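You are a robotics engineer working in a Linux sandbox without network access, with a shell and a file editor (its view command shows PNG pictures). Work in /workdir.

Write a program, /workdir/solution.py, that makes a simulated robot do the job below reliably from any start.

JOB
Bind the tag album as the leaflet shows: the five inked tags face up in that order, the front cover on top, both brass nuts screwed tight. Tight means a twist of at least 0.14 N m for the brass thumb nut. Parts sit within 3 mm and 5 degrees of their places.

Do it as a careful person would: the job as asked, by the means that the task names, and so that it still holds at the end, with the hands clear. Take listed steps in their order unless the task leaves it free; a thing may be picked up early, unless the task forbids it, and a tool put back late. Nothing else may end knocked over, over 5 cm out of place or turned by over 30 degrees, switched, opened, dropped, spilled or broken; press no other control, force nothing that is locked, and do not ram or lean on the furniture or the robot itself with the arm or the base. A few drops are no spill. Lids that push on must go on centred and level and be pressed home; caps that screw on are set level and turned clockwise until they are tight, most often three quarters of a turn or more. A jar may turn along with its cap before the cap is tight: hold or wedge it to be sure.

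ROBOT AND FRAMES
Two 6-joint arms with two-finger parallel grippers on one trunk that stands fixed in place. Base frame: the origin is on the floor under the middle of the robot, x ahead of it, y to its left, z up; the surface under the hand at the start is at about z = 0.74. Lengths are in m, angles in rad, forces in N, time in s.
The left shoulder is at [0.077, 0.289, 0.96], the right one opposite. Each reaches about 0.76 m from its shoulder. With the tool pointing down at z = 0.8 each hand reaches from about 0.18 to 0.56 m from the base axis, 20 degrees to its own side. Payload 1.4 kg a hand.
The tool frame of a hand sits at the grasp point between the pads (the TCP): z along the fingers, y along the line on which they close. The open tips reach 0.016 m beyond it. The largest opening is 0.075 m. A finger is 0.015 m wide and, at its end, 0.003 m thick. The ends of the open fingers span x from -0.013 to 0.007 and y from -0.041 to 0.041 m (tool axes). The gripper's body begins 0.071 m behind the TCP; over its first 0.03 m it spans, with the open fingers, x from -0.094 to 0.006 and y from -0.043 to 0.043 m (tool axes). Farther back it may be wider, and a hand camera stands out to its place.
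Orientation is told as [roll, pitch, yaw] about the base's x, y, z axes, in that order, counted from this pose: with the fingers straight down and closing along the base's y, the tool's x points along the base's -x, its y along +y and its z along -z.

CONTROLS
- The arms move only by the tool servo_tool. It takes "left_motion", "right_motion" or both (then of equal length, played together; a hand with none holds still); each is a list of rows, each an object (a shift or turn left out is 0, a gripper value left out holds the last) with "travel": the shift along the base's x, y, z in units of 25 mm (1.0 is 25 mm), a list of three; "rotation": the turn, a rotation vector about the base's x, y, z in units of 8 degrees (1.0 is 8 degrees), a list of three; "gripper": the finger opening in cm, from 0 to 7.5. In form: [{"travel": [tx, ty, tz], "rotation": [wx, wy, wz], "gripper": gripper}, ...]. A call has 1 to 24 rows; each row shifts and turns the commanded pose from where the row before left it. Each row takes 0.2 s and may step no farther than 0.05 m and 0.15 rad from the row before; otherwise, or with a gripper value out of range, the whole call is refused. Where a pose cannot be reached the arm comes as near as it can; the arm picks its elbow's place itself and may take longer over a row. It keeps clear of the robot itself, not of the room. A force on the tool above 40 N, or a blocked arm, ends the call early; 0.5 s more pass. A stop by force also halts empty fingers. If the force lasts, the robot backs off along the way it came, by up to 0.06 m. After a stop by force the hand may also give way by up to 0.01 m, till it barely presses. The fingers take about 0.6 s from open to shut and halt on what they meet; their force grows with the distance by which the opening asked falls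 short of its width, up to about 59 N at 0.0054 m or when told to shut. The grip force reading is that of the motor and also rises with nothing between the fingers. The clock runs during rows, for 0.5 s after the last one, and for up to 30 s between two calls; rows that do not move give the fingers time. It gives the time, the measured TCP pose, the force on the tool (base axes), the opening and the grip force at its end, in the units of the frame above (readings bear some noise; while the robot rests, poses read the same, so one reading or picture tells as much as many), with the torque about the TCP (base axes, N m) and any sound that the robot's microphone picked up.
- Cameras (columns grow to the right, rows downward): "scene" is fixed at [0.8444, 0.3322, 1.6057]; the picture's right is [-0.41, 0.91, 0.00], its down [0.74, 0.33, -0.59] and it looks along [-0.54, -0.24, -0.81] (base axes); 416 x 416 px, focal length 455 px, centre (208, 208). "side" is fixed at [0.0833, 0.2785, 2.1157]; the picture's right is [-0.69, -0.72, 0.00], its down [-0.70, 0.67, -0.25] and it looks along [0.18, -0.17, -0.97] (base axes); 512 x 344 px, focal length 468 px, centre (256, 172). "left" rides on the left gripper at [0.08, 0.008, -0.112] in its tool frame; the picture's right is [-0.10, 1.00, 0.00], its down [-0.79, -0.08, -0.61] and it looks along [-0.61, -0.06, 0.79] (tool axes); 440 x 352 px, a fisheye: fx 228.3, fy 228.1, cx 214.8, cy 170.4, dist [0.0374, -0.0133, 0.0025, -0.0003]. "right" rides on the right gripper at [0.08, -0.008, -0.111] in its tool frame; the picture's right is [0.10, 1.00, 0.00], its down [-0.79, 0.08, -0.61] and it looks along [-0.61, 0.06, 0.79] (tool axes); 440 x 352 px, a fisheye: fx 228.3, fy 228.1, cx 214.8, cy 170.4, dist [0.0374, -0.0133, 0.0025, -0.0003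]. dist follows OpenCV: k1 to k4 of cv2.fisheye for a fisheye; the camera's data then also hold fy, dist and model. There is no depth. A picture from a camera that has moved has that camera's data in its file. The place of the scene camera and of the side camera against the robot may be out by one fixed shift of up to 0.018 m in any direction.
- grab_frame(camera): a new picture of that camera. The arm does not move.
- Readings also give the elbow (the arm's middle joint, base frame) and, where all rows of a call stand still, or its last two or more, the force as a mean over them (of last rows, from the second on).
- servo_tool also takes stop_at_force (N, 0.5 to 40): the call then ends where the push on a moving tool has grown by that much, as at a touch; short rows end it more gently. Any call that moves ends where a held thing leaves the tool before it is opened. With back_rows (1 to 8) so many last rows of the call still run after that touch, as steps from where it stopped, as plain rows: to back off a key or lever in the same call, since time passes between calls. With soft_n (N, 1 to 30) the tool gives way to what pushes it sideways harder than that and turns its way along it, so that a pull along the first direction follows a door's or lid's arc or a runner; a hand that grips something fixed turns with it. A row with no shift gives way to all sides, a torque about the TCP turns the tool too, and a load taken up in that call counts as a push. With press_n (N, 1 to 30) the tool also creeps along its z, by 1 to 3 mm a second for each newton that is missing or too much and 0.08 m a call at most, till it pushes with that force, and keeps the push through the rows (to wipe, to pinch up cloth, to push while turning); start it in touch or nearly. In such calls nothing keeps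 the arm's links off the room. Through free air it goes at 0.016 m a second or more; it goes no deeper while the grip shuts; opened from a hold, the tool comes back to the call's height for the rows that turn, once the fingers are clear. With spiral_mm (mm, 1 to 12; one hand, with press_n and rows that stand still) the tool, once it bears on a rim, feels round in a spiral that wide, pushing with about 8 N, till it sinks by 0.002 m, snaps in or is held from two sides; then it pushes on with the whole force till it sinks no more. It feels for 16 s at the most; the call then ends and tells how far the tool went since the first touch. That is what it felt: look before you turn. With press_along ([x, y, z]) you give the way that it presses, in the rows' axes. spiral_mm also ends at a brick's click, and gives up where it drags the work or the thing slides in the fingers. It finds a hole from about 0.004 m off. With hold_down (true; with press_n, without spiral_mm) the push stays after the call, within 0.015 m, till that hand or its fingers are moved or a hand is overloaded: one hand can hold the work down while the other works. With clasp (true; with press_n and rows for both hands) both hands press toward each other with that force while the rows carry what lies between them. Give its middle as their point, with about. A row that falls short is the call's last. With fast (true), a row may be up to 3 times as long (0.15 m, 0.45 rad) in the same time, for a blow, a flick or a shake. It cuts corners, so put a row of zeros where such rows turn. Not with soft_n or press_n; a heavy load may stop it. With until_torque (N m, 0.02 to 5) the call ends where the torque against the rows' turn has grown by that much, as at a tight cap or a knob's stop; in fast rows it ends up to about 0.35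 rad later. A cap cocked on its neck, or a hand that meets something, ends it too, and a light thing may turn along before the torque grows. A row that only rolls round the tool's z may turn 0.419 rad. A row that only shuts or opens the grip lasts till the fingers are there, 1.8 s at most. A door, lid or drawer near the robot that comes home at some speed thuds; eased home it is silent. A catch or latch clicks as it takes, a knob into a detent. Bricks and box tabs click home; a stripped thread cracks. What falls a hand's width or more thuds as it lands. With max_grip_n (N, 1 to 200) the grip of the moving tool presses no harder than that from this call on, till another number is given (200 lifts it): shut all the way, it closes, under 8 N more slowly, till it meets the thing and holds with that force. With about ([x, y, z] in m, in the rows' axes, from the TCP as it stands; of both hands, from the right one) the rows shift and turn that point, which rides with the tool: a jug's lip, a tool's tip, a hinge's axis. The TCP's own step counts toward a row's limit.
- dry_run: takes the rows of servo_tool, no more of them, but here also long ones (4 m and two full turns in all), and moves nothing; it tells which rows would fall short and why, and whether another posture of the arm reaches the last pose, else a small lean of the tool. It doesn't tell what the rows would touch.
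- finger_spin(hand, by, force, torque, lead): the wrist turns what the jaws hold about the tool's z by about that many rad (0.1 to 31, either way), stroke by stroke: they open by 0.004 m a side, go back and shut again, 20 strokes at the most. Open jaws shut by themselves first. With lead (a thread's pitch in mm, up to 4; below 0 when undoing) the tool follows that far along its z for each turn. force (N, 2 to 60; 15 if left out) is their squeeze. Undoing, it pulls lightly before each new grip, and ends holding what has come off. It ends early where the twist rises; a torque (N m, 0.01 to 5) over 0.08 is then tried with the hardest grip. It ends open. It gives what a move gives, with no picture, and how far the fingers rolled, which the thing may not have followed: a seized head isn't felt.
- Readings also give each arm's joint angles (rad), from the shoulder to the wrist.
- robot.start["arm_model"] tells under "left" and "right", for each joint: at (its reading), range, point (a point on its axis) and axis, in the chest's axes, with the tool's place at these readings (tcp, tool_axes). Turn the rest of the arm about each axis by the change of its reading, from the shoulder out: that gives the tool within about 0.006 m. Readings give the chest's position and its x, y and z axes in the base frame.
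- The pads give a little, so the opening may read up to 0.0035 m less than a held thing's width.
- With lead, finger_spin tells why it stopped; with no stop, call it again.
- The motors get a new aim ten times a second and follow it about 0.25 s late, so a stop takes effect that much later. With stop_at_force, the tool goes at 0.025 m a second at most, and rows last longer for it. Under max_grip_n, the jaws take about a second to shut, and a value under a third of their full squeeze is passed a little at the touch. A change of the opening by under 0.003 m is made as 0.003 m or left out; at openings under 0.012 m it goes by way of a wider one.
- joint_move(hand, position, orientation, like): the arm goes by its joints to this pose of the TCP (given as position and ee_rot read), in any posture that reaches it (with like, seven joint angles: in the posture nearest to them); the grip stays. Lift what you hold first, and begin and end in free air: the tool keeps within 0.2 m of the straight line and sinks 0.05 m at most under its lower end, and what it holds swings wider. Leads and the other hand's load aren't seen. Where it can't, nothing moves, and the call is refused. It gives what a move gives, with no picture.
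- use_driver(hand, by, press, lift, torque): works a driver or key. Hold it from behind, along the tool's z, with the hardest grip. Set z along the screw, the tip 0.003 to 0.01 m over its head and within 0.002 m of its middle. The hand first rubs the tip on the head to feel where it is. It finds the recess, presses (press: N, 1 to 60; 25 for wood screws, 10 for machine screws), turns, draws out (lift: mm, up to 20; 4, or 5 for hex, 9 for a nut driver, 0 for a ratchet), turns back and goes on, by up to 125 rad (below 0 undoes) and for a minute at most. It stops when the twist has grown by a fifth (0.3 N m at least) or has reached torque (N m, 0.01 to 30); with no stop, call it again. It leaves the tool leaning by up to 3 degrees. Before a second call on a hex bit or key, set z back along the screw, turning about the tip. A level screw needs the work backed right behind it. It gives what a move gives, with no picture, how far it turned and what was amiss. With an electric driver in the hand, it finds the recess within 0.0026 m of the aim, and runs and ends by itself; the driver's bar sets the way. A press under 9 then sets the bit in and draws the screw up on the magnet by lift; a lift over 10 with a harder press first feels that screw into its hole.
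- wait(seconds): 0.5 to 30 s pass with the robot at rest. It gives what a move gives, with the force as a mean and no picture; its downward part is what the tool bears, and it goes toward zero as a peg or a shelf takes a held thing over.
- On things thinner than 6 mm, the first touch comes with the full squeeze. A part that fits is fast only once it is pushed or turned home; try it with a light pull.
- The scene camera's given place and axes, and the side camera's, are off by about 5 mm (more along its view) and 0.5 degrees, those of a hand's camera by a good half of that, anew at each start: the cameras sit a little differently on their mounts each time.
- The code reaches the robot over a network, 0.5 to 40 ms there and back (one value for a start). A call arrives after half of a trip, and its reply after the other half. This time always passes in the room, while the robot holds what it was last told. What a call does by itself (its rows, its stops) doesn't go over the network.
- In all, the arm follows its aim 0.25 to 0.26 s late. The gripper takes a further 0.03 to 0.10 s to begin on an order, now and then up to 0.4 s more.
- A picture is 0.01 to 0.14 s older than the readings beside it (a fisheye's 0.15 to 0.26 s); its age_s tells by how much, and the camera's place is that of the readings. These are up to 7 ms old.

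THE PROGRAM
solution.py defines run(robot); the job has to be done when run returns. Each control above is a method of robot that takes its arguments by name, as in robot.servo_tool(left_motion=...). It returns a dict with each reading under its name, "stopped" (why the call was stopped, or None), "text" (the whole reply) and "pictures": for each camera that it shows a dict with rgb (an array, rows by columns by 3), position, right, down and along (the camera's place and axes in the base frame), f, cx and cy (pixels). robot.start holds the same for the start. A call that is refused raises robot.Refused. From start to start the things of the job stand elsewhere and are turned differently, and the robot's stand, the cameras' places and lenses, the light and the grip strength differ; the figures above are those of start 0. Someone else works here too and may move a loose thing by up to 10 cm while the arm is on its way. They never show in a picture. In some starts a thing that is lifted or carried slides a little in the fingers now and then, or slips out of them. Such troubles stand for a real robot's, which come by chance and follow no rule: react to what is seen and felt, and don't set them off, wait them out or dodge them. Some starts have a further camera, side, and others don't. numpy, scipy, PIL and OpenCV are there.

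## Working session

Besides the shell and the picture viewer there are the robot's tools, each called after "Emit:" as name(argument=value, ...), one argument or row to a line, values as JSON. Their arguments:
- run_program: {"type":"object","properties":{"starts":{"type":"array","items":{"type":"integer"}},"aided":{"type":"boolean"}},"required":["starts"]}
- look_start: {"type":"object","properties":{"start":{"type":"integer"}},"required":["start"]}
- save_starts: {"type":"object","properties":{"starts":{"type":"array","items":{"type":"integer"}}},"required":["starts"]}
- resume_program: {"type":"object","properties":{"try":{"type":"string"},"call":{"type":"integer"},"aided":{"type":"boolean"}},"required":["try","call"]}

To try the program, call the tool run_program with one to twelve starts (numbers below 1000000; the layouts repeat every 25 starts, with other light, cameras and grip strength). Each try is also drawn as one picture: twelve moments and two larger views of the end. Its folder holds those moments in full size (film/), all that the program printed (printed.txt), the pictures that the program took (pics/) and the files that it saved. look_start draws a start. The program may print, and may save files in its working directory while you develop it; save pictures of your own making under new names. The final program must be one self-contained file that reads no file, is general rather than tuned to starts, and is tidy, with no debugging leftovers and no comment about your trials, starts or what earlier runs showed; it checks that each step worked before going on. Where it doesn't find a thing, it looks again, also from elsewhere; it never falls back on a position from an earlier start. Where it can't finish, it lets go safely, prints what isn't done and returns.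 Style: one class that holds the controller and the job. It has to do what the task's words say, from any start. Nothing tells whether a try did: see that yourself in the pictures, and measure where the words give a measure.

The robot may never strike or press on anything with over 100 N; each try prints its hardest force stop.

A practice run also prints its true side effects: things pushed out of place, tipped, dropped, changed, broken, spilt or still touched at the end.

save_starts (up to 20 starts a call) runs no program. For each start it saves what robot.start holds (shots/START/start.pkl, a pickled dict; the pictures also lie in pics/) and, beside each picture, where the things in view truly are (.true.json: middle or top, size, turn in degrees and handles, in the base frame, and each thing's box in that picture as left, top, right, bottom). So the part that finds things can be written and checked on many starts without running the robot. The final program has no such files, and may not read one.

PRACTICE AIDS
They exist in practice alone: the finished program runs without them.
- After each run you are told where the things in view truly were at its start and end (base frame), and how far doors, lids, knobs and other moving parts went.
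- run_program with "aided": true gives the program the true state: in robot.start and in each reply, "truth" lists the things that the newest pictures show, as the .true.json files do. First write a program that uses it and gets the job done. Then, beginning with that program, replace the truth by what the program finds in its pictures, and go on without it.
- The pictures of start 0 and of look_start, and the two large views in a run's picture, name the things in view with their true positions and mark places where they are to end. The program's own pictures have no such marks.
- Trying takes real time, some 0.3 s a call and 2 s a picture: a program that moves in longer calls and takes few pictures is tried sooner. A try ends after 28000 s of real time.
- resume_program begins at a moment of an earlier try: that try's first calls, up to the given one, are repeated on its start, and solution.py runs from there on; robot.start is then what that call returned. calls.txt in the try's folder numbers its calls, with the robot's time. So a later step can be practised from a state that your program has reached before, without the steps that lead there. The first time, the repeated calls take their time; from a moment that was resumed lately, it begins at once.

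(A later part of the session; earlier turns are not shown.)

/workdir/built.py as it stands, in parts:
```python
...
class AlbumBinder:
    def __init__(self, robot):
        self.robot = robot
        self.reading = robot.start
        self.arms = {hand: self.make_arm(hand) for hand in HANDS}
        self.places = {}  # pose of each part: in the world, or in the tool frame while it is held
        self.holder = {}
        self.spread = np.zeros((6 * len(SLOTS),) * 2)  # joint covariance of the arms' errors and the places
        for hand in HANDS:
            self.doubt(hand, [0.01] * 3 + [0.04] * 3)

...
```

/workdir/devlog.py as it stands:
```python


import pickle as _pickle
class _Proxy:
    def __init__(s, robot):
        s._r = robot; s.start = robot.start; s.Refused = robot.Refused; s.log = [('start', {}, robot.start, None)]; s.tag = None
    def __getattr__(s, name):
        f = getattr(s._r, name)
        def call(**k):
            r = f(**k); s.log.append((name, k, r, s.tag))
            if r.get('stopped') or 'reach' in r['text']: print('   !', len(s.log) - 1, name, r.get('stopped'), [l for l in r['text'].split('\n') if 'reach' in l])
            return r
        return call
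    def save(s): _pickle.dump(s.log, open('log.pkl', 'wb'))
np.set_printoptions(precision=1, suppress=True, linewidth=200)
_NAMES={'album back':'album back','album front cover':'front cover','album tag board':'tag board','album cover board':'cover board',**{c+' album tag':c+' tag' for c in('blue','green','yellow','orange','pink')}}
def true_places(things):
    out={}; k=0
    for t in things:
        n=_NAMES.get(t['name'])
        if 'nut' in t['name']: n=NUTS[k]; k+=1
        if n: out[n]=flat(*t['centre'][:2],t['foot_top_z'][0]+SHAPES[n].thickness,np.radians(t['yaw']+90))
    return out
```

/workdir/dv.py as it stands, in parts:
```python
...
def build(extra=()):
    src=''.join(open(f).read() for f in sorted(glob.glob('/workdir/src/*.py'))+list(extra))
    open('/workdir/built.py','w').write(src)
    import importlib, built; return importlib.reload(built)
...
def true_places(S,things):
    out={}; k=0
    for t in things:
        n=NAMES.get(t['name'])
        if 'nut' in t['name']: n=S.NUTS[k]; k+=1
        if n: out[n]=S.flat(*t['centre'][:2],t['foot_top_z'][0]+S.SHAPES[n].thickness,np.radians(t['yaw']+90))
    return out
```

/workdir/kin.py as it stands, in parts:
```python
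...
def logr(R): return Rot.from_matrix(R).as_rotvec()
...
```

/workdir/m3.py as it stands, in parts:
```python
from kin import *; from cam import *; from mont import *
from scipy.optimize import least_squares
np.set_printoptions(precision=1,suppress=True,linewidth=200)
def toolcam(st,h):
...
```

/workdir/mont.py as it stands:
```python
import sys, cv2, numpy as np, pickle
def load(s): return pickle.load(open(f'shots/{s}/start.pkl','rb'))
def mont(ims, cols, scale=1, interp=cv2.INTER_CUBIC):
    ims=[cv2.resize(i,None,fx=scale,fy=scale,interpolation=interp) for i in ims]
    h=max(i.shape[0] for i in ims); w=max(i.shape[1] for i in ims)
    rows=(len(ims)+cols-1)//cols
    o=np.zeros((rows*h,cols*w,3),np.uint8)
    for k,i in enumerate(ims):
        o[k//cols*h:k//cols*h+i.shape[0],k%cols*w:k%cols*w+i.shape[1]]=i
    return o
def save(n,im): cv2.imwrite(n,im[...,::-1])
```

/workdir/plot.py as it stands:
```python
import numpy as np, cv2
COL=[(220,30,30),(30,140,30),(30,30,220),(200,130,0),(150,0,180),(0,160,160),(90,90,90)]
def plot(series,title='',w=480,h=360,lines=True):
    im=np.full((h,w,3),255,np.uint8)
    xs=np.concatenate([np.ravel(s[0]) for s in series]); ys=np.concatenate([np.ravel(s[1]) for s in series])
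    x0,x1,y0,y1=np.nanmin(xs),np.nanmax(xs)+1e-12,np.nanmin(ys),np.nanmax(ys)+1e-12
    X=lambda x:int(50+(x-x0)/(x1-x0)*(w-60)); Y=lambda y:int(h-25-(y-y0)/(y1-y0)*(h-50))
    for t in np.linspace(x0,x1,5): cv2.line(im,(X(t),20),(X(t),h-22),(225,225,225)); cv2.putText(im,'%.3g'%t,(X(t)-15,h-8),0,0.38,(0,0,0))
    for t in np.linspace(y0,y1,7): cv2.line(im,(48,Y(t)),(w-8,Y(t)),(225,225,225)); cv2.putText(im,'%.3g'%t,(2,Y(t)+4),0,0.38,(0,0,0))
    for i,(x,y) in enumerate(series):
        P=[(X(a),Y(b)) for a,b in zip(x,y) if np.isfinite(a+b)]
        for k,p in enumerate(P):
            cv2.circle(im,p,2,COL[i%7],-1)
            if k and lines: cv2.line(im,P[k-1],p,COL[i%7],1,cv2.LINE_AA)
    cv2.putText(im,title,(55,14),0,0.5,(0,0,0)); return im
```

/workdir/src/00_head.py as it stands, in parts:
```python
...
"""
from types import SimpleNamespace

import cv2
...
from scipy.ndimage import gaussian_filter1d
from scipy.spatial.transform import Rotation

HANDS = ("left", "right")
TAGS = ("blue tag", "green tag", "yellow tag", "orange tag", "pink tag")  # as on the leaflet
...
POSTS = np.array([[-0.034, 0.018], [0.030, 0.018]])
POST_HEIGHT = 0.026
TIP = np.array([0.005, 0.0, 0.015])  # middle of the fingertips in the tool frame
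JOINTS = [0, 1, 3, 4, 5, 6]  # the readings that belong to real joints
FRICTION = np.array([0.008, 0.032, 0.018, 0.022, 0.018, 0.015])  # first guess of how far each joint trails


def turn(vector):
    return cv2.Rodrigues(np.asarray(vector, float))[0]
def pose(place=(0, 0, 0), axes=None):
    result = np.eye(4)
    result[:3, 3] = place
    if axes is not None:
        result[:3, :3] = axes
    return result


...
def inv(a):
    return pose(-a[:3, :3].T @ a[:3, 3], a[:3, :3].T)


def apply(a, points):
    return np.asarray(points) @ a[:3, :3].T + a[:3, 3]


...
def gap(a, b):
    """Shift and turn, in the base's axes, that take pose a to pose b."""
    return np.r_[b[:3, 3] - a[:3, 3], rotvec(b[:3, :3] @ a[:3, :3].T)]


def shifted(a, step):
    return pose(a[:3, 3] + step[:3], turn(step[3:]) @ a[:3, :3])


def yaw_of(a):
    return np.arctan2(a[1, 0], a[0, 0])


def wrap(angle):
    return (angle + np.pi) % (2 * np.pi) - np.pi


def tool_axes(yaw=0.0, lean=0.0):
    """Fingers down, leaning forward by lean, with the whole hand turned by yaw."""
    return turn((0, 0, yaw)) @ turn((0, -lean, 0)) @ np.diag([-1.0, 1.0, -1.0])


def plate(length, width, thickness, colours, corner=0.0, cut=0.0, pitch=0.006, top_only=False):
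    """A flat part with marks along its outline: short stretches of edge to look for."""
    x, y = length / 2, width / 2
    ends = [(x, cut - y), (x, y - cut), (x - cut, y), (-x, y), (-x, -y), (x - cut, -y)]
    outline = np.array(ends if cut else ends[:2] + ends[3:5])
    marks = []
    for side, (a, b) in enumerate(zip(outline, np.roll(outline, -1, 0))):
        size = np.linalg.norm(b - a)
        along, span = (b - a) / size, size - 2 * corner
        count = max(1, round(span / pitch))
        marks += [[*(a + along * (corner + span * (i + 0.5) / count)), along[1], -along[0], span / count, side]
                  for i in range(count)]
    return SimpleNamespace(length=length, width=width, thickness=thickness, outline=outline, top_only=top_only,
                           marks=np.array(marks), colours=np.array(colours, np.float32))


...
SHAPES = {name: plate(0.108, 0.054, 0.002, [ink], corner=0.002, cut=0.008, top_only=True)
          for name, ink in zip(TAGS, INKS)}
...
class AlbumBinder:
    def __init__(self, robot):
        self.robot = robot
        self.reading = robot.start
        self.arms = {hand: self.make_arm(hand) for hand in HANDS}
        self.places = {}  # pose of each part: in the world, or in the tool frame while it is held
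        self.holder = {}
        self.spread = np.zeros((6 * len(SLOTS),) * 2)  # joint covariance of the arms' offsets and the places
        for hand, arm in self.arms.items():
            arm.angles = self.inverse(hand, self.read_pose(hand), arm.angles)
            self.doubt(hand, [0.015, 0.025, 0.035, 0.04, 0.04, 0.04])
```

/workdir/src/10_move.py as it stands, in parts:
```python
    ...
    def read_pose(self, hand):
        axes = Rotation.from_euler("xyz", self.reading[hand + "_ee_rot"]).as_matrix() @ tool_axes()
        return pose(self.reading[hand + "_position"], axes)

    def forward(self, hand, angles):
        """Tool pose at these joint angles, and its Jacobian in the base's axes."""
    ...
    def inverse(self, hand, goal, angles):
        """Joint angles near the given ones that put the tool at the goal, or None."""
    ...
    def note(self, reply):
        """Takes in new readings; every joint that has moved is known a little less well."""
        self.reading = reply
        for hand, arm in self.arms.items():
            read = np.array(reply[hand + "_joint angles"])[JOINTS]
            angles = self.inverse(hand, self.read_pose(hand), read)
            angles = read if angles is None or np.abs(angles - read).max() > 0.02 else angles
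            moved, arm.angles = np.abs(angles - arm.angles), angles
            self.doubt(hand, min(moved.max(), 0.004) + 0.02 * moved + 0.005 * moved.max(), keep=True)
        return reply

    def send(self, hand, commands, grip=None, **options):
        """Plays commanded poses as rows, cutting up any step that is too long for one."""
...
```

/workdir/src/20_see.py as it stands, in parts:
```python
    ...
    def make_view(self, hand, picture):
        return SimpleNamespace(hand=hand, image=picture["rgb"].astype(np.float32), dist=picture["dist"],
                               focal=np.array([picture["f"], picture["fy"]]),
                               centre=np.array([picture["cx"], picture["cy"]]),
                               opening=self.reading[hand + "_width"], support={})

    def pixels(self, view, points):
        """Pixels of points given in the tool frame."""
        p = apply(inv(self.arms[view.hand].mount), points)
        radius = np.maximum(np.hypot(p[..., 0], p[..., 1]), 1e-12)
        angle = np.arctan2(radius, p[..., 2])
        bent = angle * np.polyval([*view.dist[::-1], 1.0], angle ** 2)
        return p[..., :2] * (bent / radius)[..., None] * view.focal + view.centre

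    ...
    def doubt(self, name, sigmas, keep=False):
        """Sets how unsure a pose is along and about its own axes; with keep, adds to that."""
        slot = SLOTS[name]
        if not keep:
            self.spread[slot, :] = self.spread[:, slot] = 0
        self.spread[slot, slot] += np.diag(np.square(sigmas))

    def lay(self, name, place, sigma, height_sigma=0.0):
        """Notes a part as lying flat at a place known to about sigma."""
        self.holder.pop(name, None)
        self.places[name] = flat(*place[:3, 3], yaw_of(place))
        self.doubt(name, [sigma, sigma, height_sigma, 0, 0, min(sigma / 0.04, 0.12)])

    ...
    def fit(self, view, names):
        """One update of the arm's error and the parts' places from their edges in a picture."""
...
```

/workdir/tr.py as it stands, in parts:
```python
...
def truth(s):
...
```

Emit:
run_program(
  starts=[0],
  aided=true,
)

```text
start 0: the program ran to its end; ended at 357 s after 489 calls; force stops 0; side effects: none; picture: runs/008_start0/film.png
truly, at the start (base frame, m): album back middle [0.459, -0.012, 0.755], turned 113.0 degrees; blue album tag middle [0.346, 0.252, 0.757], turned -86.0 degrees; green album tag middle [0.483, 0.263, 0.757], turned -86.0 degrees; yellow album tag middle [0.352, 0.167, 0.757], turned -86.0 degrees; orange album tag middle [0.339, 0.338, 0.757], turned -86.0 degrees; pink album tag middle [0.363, -0.149, 0.757], turned -101.0 degrees; album front cover middle [0.347, -0.234, 0.758], turned -101.0 degrees; brass thumb nut middle [0.49, -0.189, 0.754], turned 150.0 degrees; brass thumb nut middle [0.458, -0.246, 0.754], turned 79.0 degrees; album tag board middle [0.407, 0.257, 0.748], turned -86.0 degrees; album cover board middle [0.407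, -0.246, 0.748], turned -101.0 degrees; album leaflet middle [0.725, 0.075, 0.873], turned -94.0 degrees
truly, at the end (base frame, m): album back middle [0.459, -0.012, 0.755], turned 113.0 degrees; blue album tag middle [0.346, 0.252, 0.757], turned -86.0 degrees; green album tag middle [0.483, 0.263, 0.757], turned -86.0 degrees; yellow album tag middle [0.352, 0.167, 0.757], turned -86.0 degrees; orange album tag middle [0.339, 0.338, 0.757], turned -86.0 degrees; pink album tag middle [0.363, -0.149, 0.757], turned -101.0 degrees; album front cover middle [0.347, -0.234, 0.758], turned -101.0 degrees; brass thumb nut middle [0.49, -0.189, 0.754], turned 150.0 degrees; brass thumb nut middle [0.458, -0.246, 0.754], turned 79.0 degrees; album tag board middle [0.407, 0.257, 0.748], turned -86.0 degrees; album cover board middle [0.407, -0.246, 0.748], turned -101.0 degrees; album leaflet middle [0.725, 0.075, 0.873], turned -94.0 degrees
```

```bash
cd /workdir; cat > a4.py <<'E'
import pickle,numpy as np
from plot import plot; from mont import *
D=pickle.load(open('runs/008_start0/d.pkl','rb')); ims=[]
for j in range(6):
    C=np.array([d[1] for d in D if d[0]==j])*1000; Q=np.array([d[2] for d in D if d[0]==j])*1000
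    ims.append(plot([(C[:,j],Q[:,k]) for k in [j]+[k for k in range(6) if k!=j]],f'j{j}',520,400))
save('v/a.png',mont(ims,3))
E
python a4.py
```

```text
(no output)
```

View /workdir/v/a.png

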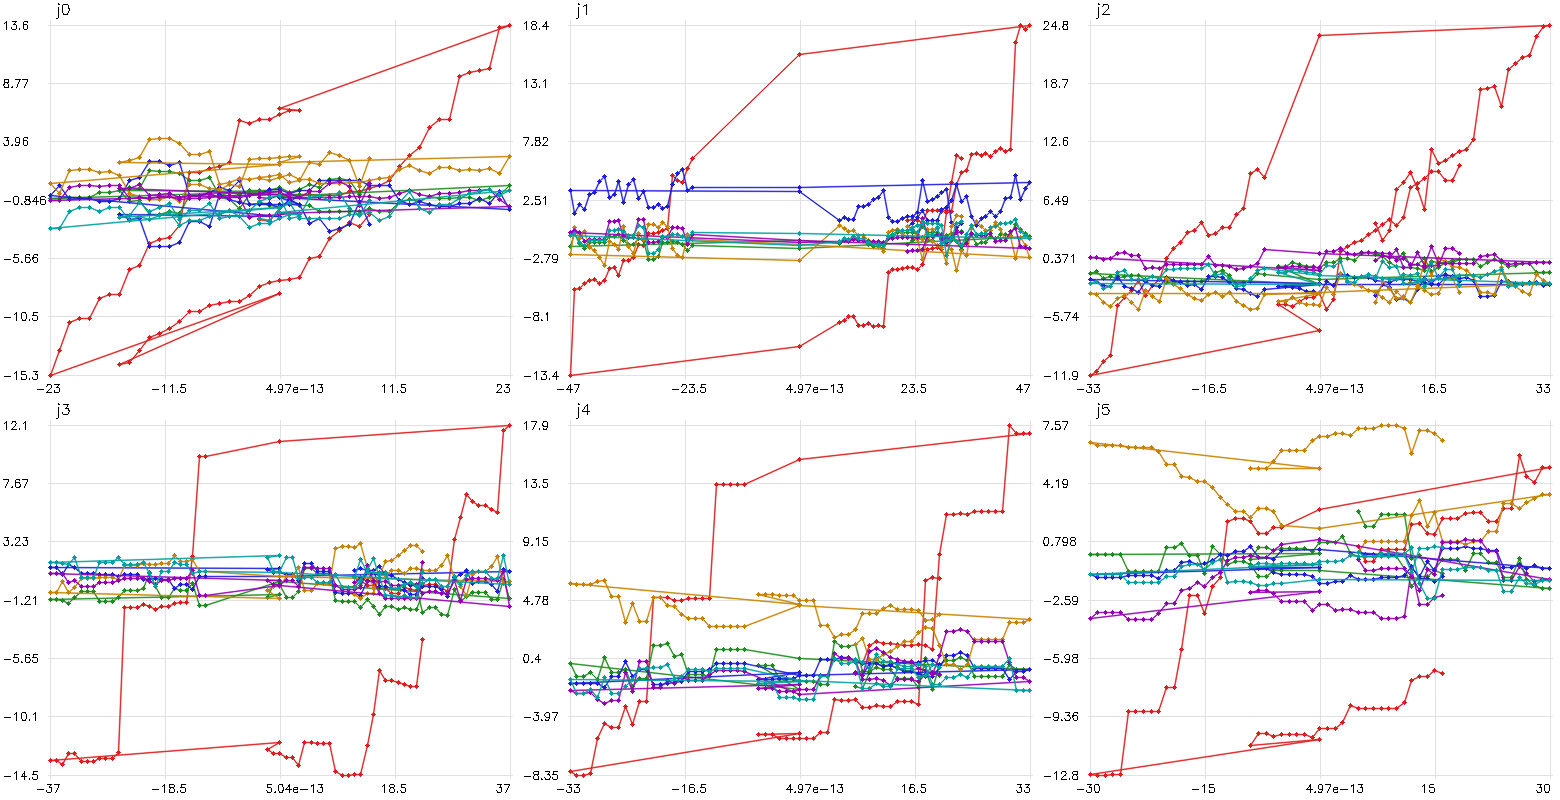

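```bash
cd /workdir; cat > a4.py <<'E'
import pickle,numpy as np,kin
from plot import plot; from mont import *
np.set_printoptions(precision=2,suppress=True,linewidth=200)
D=pickle.load(open('runs/008_start0/d.pkl','rb')); ims=[]
L=pickle.load(open('runs/008_start0/log.pkl','rb')); a=kin.Arm(L[0][2],'left')
R=[r for n,k,r,m in L[1:] if len(k['left_motion'])<3]; print(len(R),len(D))
Qa=np.array([r['left_joint angles'] for r in R])[:,kin.J]
E=[]
for r,q in zip(R,Qa):
    p,Rm=a.fk(q); E.append(np.r_[r['left_position']-p,kin.logr(kin.rpy(r['left_ee_rot'])@Rm.T)])
print(np.mean(E,0)*1000,np.std(E,0)*1000)
Jx=np.array([d[0] for d in D])
for j in range(6):
    C=np.array([d[1] for d in D if d[0]==j])*1000; Q=Qa[Jx==j]*1000; Q=Q-Q[0]
    ims.append(plot([(C[:,j],Q[:,k]) for k in [j]+[k for k in range(6) if k!=j]],f'j{j}',520,400))
save('v/a.png',mont(ims,3))
print(R[100]['text'])
E
python a4.py
```

```text
482 482
[-0.03  0.13 -0.17  0.68  0.15 -0.21] [0.25 0.26 0.27 0.95 0.99 1.02]
time_s: 78.1
left_position: [0.3812, 0.0223, 0.8588]
left_ee_rot: [-0.017, -0.344, 0.002]
left_wrist_force: [-0.4, 0.3, 1.9]
left_moment: [-0.03, 0.05, -0.02]
left_width: 0.075
left_gripper_force: 0.1
left_joint angles: [0.731, 0.536, 0.0, 1.623, 0.712, 1.785, 0.7]
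left_elbow: [0.1749, 0.197, 1.187]
right_position: [0.2693, -0.4535, 0.9921]
right_ee_rot: [0.014, 0.016, -0.014]
right_wrist_force: [-0.8, -1.4, 0.2]
right_moment: [-0.02, 0.01, 0.04]
right_width: 0.075
right_gripper_force: 0.1
right_joint angles: [-0.548, 0.112, 0.0, 1.663, 1.388, 1.567, -0.534]
right_elbow: [0.1021, -0.326, 1.2219]
left joints allow a turn about the tool's z of: [2.793, -1.222]
chest position: [0.0, -0.0002, 0.96]
chest axes: [[1.0, 0.0, 0.0], [0.0, 1.0, 0.0], [0.0, 0.0, 1.0]]
```

View /workdir/v/a.png

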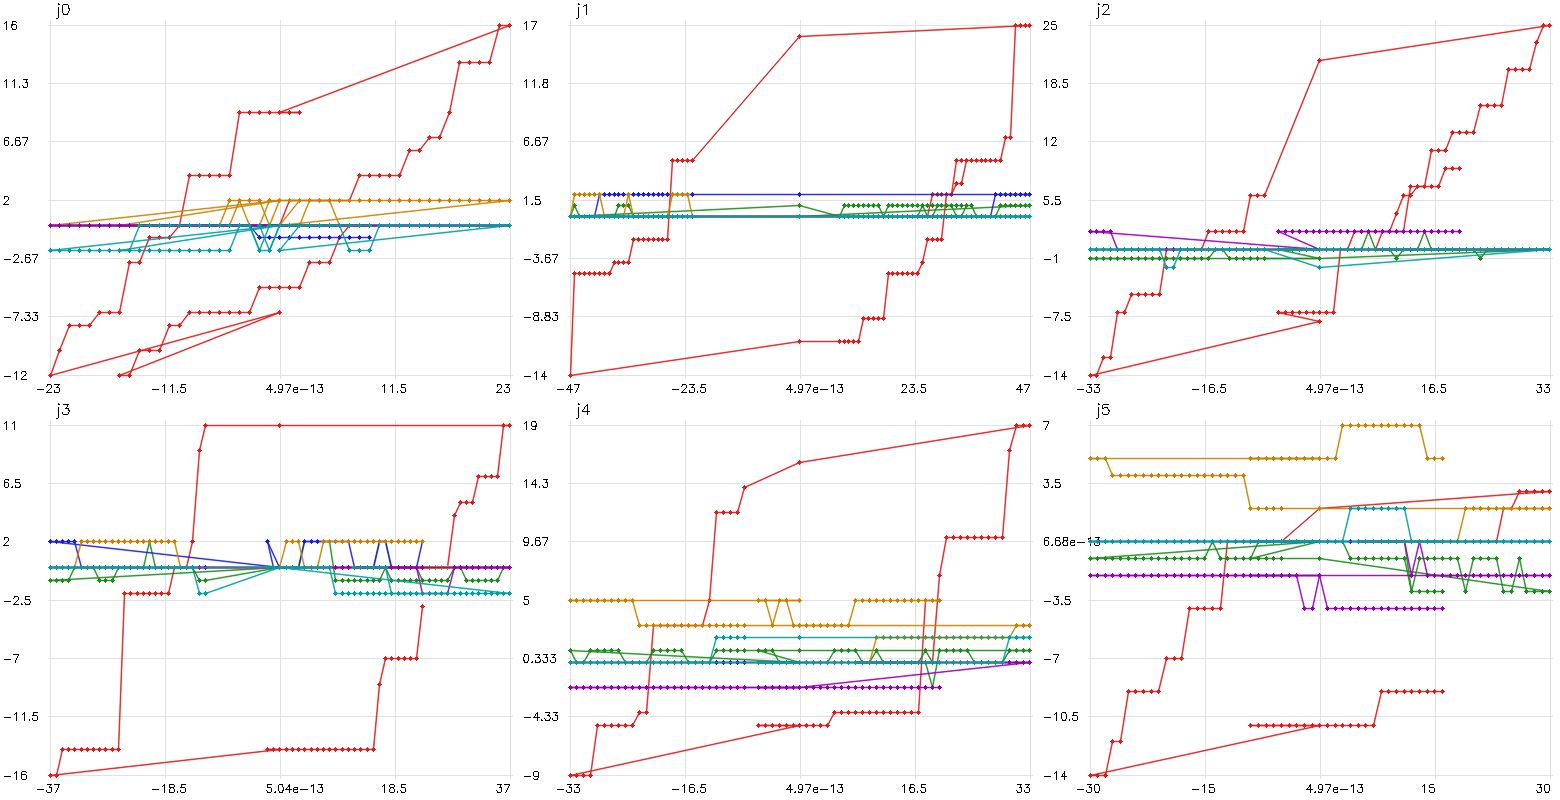

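```bash
cd /workdir; cat > a5.py <<'E'
from mont import *
ims=[]
for s,h in ((0,'left'),(2,'right'),(6,'left'),(10,'right')):
    L=pickle.load(open(f'runs/006_start{s}/log.pkl','rb'))
    P=[r['pictures'][h]['rgb'] for n,k,r,m in L[1:] if n=='grab_frame' and m[0][1]==h]
    im=P[0][110:260,90:350]; ims.append((255*(im/255.)**.6).astype(np.uint8))
save('v/a.png',mont(ims,2,3))
E
python a5.py; cat exp4.py
```

```text
def run(robot):
    d=Dev(robot)
    d.move('left',[0.30,0.3,0.92],rpy([0,-0.45,0]))
    d.move('right',[0.30,-0.3,0.92],rpy([0,-0.45,0]))
    for h in ('left','right'):
        for g in (7.5,5.4,2.0,0,7.5):
            r=d.move(h,*d.cmd[h],g=g,hold=3); d.pic(h,('open',h,r[h+'_width']))
    d.save()
```

View /workdir/v/a.png

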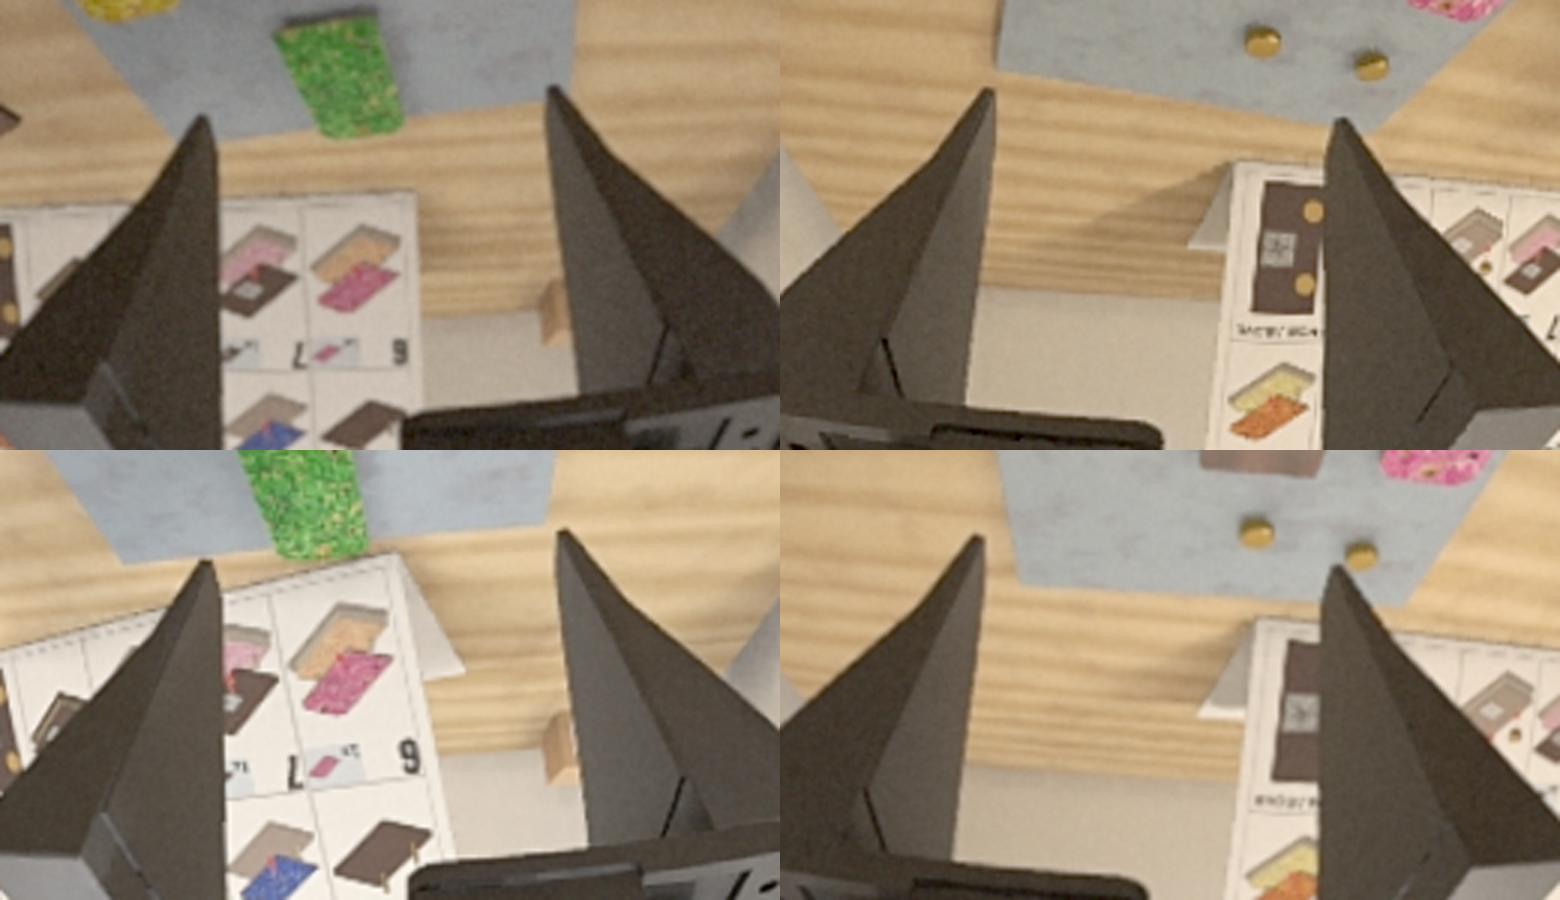

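```bash
cd /workdir; cat > a6.py <<'E'
from dv import *; from tr import truth; from cam import Cam
S=build(); ims=[]
for s in range(25):
    st=load(s); T=true_places(S,truth(s).values())
    im=Cam(st['pictures']['scene']).top(.15,.75,-.5,.5,.745,.003).copy()
    P=lambda p:(int((.5-p[1])/.003*8),int((.75-p[0])/.003*8))
    for n,A in T.items():
        o=S.apply(A,np.c_[S.SHAPES[n].outline,np.zeros(len(S.SHAPES[n].outline))])
        cv2.polylines(im,[np.array([P(p) for p in o])],True,(255,255,255),1,cv2.LINE_AA,3)
    for y in(.3,-.3): cv2.circle(im,P((.06,y)),int(.46/.003*8),(0,255,255),1,cv2.LINE_AA,3)
    cv2.putText(im,str(s),(3,15),0,.6,(255,0,0),2); ims.append(im)
save('v/a.png',mont(ims,5))
E
python a6.py
```

```text
(no output)
```

View /workdir/v/a.png

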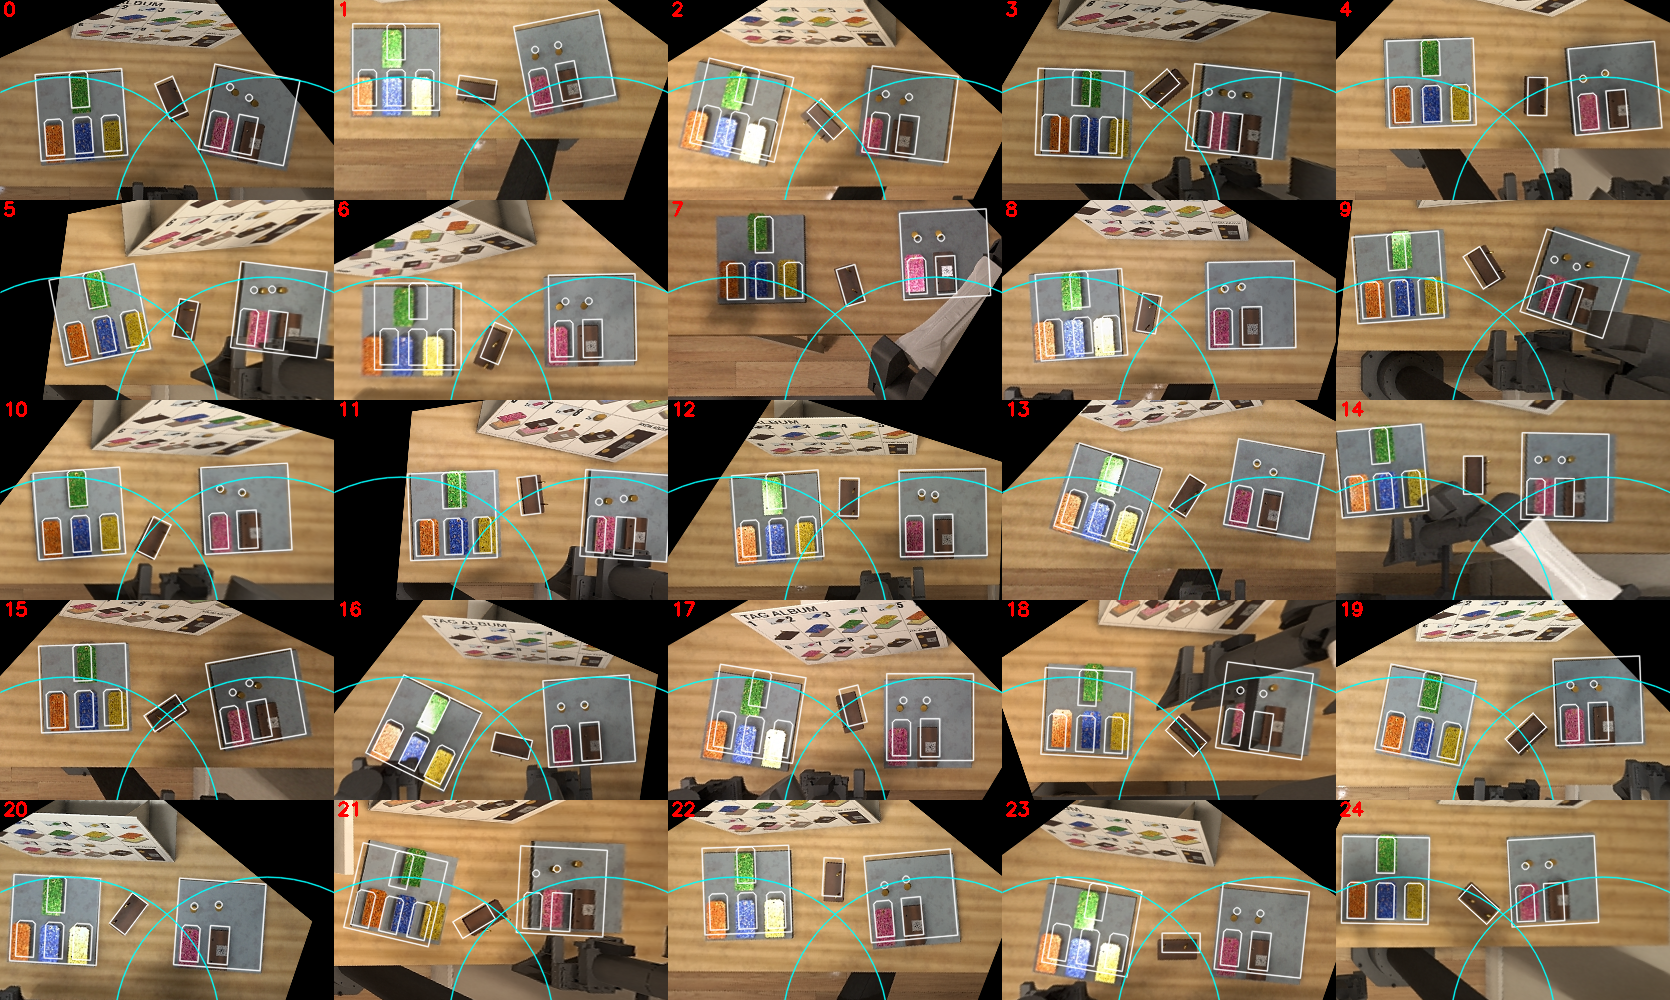

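```bash
cd /workdir; python - <<'E'
s=open('src/00_head.py').read()
s=s.replace('''        for hand, arm in self.arms.items():
            arm.angles = self.inverse(hand, self.read_pose(hand), arm.angles)
            self.doubt''','''        for hand in HANDS:
            self.doubt''')
s=s.replace('from types import SimpleNamespace\n','from itertools import product\nfrom types import SimpleNamespace\n')
s=s.replace('''def yaw_of(a):''','''def raised(a, height):
    return pose(a[:3, 3] + [0, 0, height], a[:3, :3])


def yaw_of(a):''')
s=s.replace('''def plate(''','''def grip_pose(point, yaw, lean):
    """Tool pose with the fingertips at the point."""
    axes = tool_axes(yaw, lean)
    return pose(point - axes @ TIP, axes)


def plate(''')
open('src/00_head.py','w').write(s)
s=open('src/10_move.py').read()
a=s.index("            read = np.array(reply["); b=s.index("            moved, arm.angles")
s=s[:a]+'''            angles = np.array(reply[hand + "_joint angles"])[JOINTS]\n'''+s[b:]
s+='''    def solve(self, hand, goal):
        """Joint readings at which the tool truly is at the goal, or None where that is out of easy reach."""
        arm = self.arms[hand]
        x, y = goal[:2, 3] - arm.points[0, :2]
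        heading = np.arctan2(y, x)
        roll = wrap(np.arctan2(-goal[0, 1], goal[1, 1]) - heading)
        angles = self.inverse(hand, goal, np.array([-heading, 0.5, 1.4, 1.1, 1.57, roll]))
        if angles is None:
            return None
        angles = angles - arm.offset
        inside = (angles > arm.limits[:, 0] + 0.05).all() and (angles < arm.limits[:, 1] - 0.05).all()
        return angles if inside and angles[2] > BENT_ELBOW else None

    def drive(self, hand, angles, pace=0.1, grip=None):
        """Turns the joints to these readings, leading each by its friction, and lets them rest there."""
        arm = self.arms[hand]
        start, step = arm.angles, angles - arm.angles
        way, slack = (step > 0).astype(int), arm.lag.mean(0)
        lead = np.where(np.abs(step) > 1e-4, arm.lag[way, range(6)], slack)
        count = 2 + int(1.5 * np.abs(step).max() / pace)
        shares = np.sin(np.linspace(0, np.pi / 2, count + 1)[1:])
        path = [start + step * share + lead for share in (*shares, 1, 1)] + [angles + slack]
        self.send(hand, [self.forward(hand, point)[0] for point in path], grip)
        rate = np.clip(np.abs(step) / 0.008, 0, 1) * 0.4
        trail = np.clip(angles - arm.angles, -0.02, 0.02)
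        arm.lag[way, range(6)] += rate * trail
        arm.lag = np.clip(arm.lag, np.outer([-2, 0], FRICTION) - 0.004, np.outer([0, 2], FRICTION) + 0.004)

    def move(self, hand, goal, pace=0.1, grip=None):
        angles = self.solve(hand, goal)
        if angles is None:
            raise RuntimeError(f"a pose is out of the {hand} arm's reach")
        self.drive(hand, angles, pace, grip)

    def nudge(self, hand, goal, weights):
        """Corrects a small miss with the joints that promise the best result: each one used adds some scatter."""
        arm = self.arms[hand]
        tool, jacobian = self.forward(hand, arm.angles + arm.offset)
        effect, miss = weights @ jacobian, weights @ gap(tool, goal)
        options = []
        for used in np.array(list(product((0, 1), repeat=6)))[1:]:
            columns = effect * used
            step = np.linalg.solve(columns.T @ columns + np.eye(6) / 0.1 ** 2, columns.T @ miss)
            options.append((np.sum((columns @ step - miss) ** 2) + np.sum((columns * SCATTER) ** 2), step))
        self.drive(hand, arm.angles + min(options, key=lambda option: option[0])[1], pace=0.02)

    def set_grip(self, hand, opening, force=200):
        self.send(hand, [self.arms[hand].command] * 3, opening, max_grip_n=force)
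        return self.reading[hand + "_width"]

'''
open('src/10_move.py','w').write(s)
s=open('src/00_head.py').read()
s=s.replace('''# first guess of how far each joint trails\n''','''# first guess of how far each joint trails
SCATTER = np.array([0.002, 0.003, 0.003, 0.003, 0.002, 0.002])  # how well a joint can be stopped
BENT_ELBOW = 0.6\n''')
open('src/00_head.py','w').write(s)
E
cat > a7.py <<'E'
from dv import *
S=build()
st=load(0); b=S.AlbumBinder(types.SimpleNamespace(start=st))
for h in S.HANDS:
    print(b.arms[h].limits.T, b.arms[h].points[:2])
    for g in (S.pose((.38,0,.78),S.tool_axes(0,.35)),S.pose((.38,0,.78),S.tool_axes(.8,0)),S.pose((.38,0,.78),S.tool_axes(-.8,0))):
        print(h,b.solve(h,g))
S.BENT_ELBOW=.34
for r in np.arange(.40,.5,.01): print(round(r,2),b.solve('left',S.pose((.06+r,.3,.775),S.tool_axes())))
E
python a7.py
```

```text
[[-2.58 -1.54  0.03 -1.54  0.03 -2.06]
 [ 3.02  2.06  3.05  1.54  3.11  2.06]] [[0.06 0.3  0.92]
 [0.08 0.29 0.96]]
left [0.78 0.73 1.65 0.51 1.81 0.75]
left [0.65 0.84 1.44 0.86 1.57 1.45]
left [ 0.76  1.01  1.13  1.01  1.57 -0.04]
[[-2.58 -1.54  0.03 -1.54  0.03 -2.06]
 [ 3.02  2.06  3.05  1.54  3.11  2.06]] [[ 0.06 -0.3   0.92]
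 [ 0.08 -0.31  0.96]]
right [0.78 0.73 1.65 0.51 1.81 0.75]
right [ 0.76  1.01  1.12  1.01  1.57 -0.04]
right [0.65 0.84 1.44 0.86 1.57 1.45]
0.4 [-0.    0.86  1.43  0.85  1.57 -0.  ]
0.41 [-0.    0.9   1.36  0.88  1.57 -0.  ]
0.42 [-0.    0.94  1.28  0.92  1.57 -0.  ]
0.43 [-0.    0.98  1.2   0.96  1.57 -0.  ]
0.44 [-0.    1.02  1.12  1.    1.57 -0.  ]
0.45 [-0.    1.07  1.02  1.05  1.57 -0.  ]
0.46 [-0.    1.13  0.91  1.1   1.57 -0.  ]
0.47 [-0.    1.19  0.79  1.16  1.57 -0.  ]
0.48 [-0.    1.28  0.62  1.25  1.57 -0.  ]
0.49 None
```

```bash
cd /workdir; python - <<'E'
s=open('src/10_move.py').read()
s=s.replace('''        angles = self.inverse(hand, goal, np.array([-heading, 0.5, 1.4, 1.1, 1.57, roll]))''','''        side = np.sign(arm.axes[0, 2])
        angles = self.inverse(hand, goal, np.array([side * heading, 0.5, 1.4, 1.1, 1.57, -side * roll]))''')
open('src/10_move.py','w').write(s)
s=open('src/20_see.py').read()
s+='''    def look(self, hand):
        view = self.make_view(hand, self.robot.grab_frame(camera=hand)["pictures"][hand])
        self.fit(view, [name for name in self.places if self.holder.get(name, hand) == hand])
        return view

    def calibrate(self, hand, views):
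        """Corrects the camera's place on the hand so that the fingertips appear where they are."""
        image = np.sort([view.image.mean(2) for view in views], axis=0)[len(views) // 2]
        image = cv2.resize(image, None, fx=4, fy=4, interpolation=cv2.INTER_CUBIC)
        tips = np.array([[0.007, side * (views[0].opening / 2 + 0.0016), 0.0148] for side in (-1, 1)])
        seen = []
        for x, y in ((self.pixels(views[0], tips) + 0.5) * 4).astype(int):
            patch = image[y - 60:y + 60, x - 60:x + 60]
            dark = patch < (np.percentile(patch, 5) + np.median(patch[:60])) / 2
            labels = cv2.connectedComponents(dark.astype(np.uint8))[1]
            rows, columns = np.nonzero(labels == np.bincount(labels[-1], dark[-1]).argmax())
            end = rows < rows.min() + 6
            seen.append(np.array([columns[end].mean() + 0.5 + x - 60, rows.min() + y - 60]) / 4 - 0.5)
        found = least_squares(lambda shift: (self.pixels(views[0], tips + shift) - seen).ravel(), np.zeros(3))
        if np.abs(found.fun).max() > 1.0 or np.linalg.norm(found.x) > 0.009:
            return False
        self.arms[hand].mount[:3, 3] -= found.x
        return True

'''
open('src/20_see.py','w').write(s)
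s=open('src/00_head.py').read()
s=s.replace('from scipy.spatial','from scipy.optimize import least_squares\nfrom scipy.spatial')
open('src/00_head.py','w').write(s)
E
cat > src/40_job.py <<'E'
    # ------------------------------------------------------------------ taking and placing

    def settle(self, hand, goal, weights, tries=8):
        """Looks and corrects until the weighted miss from the (possibly changing) goal is under one."""
        for attempt in range(tries + 1):
            self.look(hand)
            miss = np.linalg.norm(weights @ gap(self.tool(hand), goal()))
            self.say("settle", attempt, round(miss, 2), gap(self.tool(hand), goal()) * 1000)
            if miss < 1 + 0.05 * attempt:
                return True
            if attempt < tries:
                self.nudge(hand, goal(), weights)
        return False

    @staticmethod
    def tolerances(frame, *sizes):
        """Weights for misses along and about the axes of a frame."""
        return np.kron(np.eye(2), frame[:3, :3].T) / np.array(sizes)[:, None]

    def hold(self, hand, name, sigmas):
        self.places[name] = inv(self.tool(hand)) @ self.places[name]
        self.holder[name] = hand
        self.doubt(name, sigmas)

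    def take_leaf(self, hand, name, lean):
        shape = SHAPES[name]
        grip = grip_pose(np.array([0, 0, -shape.thickness - 0.004]), 0, lean)
        for height in (0.06, 0.02):
            self.move(hand, raised(self.places[name] @ grip, height), grip=0.072)
            self.look(hand)
        self.move(hand, self.places[name] @ grip, pace=0.03)
        self.settle(hand, lambda: self.places[name] @ grip,
                    self.tolerances(self.places[name], 0.005, 0.002, 0.0015, 0.025, 0.035, 0.04))
        width = self.set_grip(hand, 0.0, force=8)
        self.say("width", width, self.reading[hand + "_gripper_force"])
        self.hold(hand, name, [0.002, 0.002, 0.001, 0.02, 0.02, 0.04])
        self.look(hand)
        self.move(hand, raised(self.tool(hand), 0.05), pace=0.05)
        self.doubt(name, [0.001, 0.001, 0.001, 0.02, 0.03, 0.02], keep=True)
        self.look(hand)

    def over_posts(self, name, height):
        """Tool pose that holds the leaf's underside this high above the back's face."""
        return raised(self.places["album back"], height + SHAPES[name].thickness) @ inv(self.places[name])

    def thread_leaf(self, hand, name, stack):
        arm = self.arms[hand]
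        for height in (0.05, 0.018):
            self.move(hand, self.over_posts(name, POST_HEIGHT + height))
            self.look(hand)
        jacobian = self.forward(hand, arm.angles + arm.offset)[1]
        shoulder = jacobian[:, 1] / jacobian[2, 1]  # how the tool moves while the shoulder alone lifts it

        def hover():
            return shifted(self.over_posts(name, POST_HEIGHT), shoulder * 0.005)

        rows = []
        for hole in apply(self.places["album back"], np.c_[POSTS, [POST_HEIGHT] * 2]):
            motion = np.c_[np.eye(3), np.cross(np.eye(3), hole - hover()[:3, 3]).T]
            slope = motion @ shoulder
            rows += [*(motion[:2] - np.outer(slope[:2] / slope[2], motion[2])) / 0.0009, motion[2] / 0.005]
        weights = np.vstack([rows, np.eye(6)[3:5] / 0.05])
        self.move(hand, hover(), pace=0.03)
        self.settle(hand, hover, weights, tries=14)
        for _ in range(6):
            depth = self.tool(hand)[2, 3] - self.over_posts(name, POST_HEIGHT - 0.004)[2, 3]
            self.say("depth", depth, gap(self.tool(hand), self.over_posts(name, POST_HEIGHT)) * 1000)
            if depth < 0.001:
                break
            self.drive(hand, arm.angles - np.eye(6)[1] * min(depth, 0.005) / jacobian[2, 1], pace=0.01)
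            self.doubt(name, [0.0003, 0.0003, 0.0005, 0.02, 0.02, 0.005], keep=True)
            self.doubt("album back", [0.0005, 0.0005, 0, 0, 0, 0.01], keep=True)
            self.look(hand)
        self.set_grip(hand, 0.07)
        self.lay(name, raised(self.places["album back"], stack + SHAPES[name].thickness), 0.001)
        self.look(hand)
        self.move(hand, raised(self.tool(hand), 0.05), pace=0.05)
        self.look(hand)

E
cat >> devlog.py <<'E'
class Dev(AlbumBinder):
    n=0
    def say(s,*a): print('  ',len(s.robot.log)-1,*a)
    def look(s,hand,*a,**k):
        v=AlbumBinder.look(s,hand,*a,**k); s.snap(v); return v
    def snap(s,v):
        s.robot.log[-1]=s.robot.log[-1][:3]+(dict(places=dict(s.places),holder=dict(s.holder),spread=s.spread.copy(),support=dict(v.support),opening=v.opening,hand=v.hand,
            arms={h:dict(angles=a.angles.copy(),offset=a.offset.copy(),mount=a.mount.copy(),lag=a.lag.copy()) for h,a in s.arms.items()},
            edges={n:(m.strip[:,[1,-2]].astype(np.float32),m.good) for n,m in getattr(v,'edges',{}).items()}),)
E
cat > exp7.py <<'E'

def run(robot):
    p=_Proxy(robot); b=Dev(p)
    try:
        T=true_places(robot.start['truth'])
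        h='left'; V=[]
        for y in (.35,.25,.15):
            b.move(h,pose((.32,y,.93),tool_axes(0,.3))); V.append(b.look(h))
        m=b.arms[h].mount.copy(); print('calib',b.calibrate(h,V),(b.arms[h].mount-m)[:3,3]*1000)
        for n,A in T.items(): b.lay(n,A,.002)
        for y in (.15,.25):
            b.move(h,pose((.32,y,.93),tool_axes(0,.3))); b.look(h); print(b.look(h).support, b.arms[h].offset*1000)
        for i,n in enumerate(TAGS[:4]):
            print(n); b.take_leaf(h,n,.35); b.thread_leaf(h,n,.002*i)
    finally: p.save()
E
cat src/*.py devlog.py exp7.py > solution.py
python - <<'E'
from dv import *; from tr import truth
S=build()
for s in range(25):
    T=true_places(S,truth(s).values())['album back']; print(s,(T[:2,3]*1000).round(),round(np.degrees(S.yaw_of(T))),end=' | ')
E
```

```text
0 [459. -12.] -157 | 1 [489.  73.] 82 | 2 [394.  23.] 44 | 3 [485.  30.] -49 | 4 [ 462. -103.] 179 | 5 [394. -55.] -11 | 6 [321.  14.] 158 | 7 [495. -47.] -164 | 8 [411.  60.] 170 | 9 [548.  65.] -148 | 10 [338.  39.] 154 | 11 [465. -83.] -173 | 12 [460. -42.] 179 | 13 [465. -56.] 148 | 14 [526.  90.] 180 | 15 [412.   6.] -56 | 16 [314. -32.] 77 | 17 [434. -54.] 14 | 18 [342. -51.] 47 | 19 [352. -68.] 133 | 20 [410. 115.] -37 | 21 [390.  81.] 121 | 22 [520.   7.] 177 | 23 [323. -36.] -90 | 24 [438.  72.] 48 | 
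```

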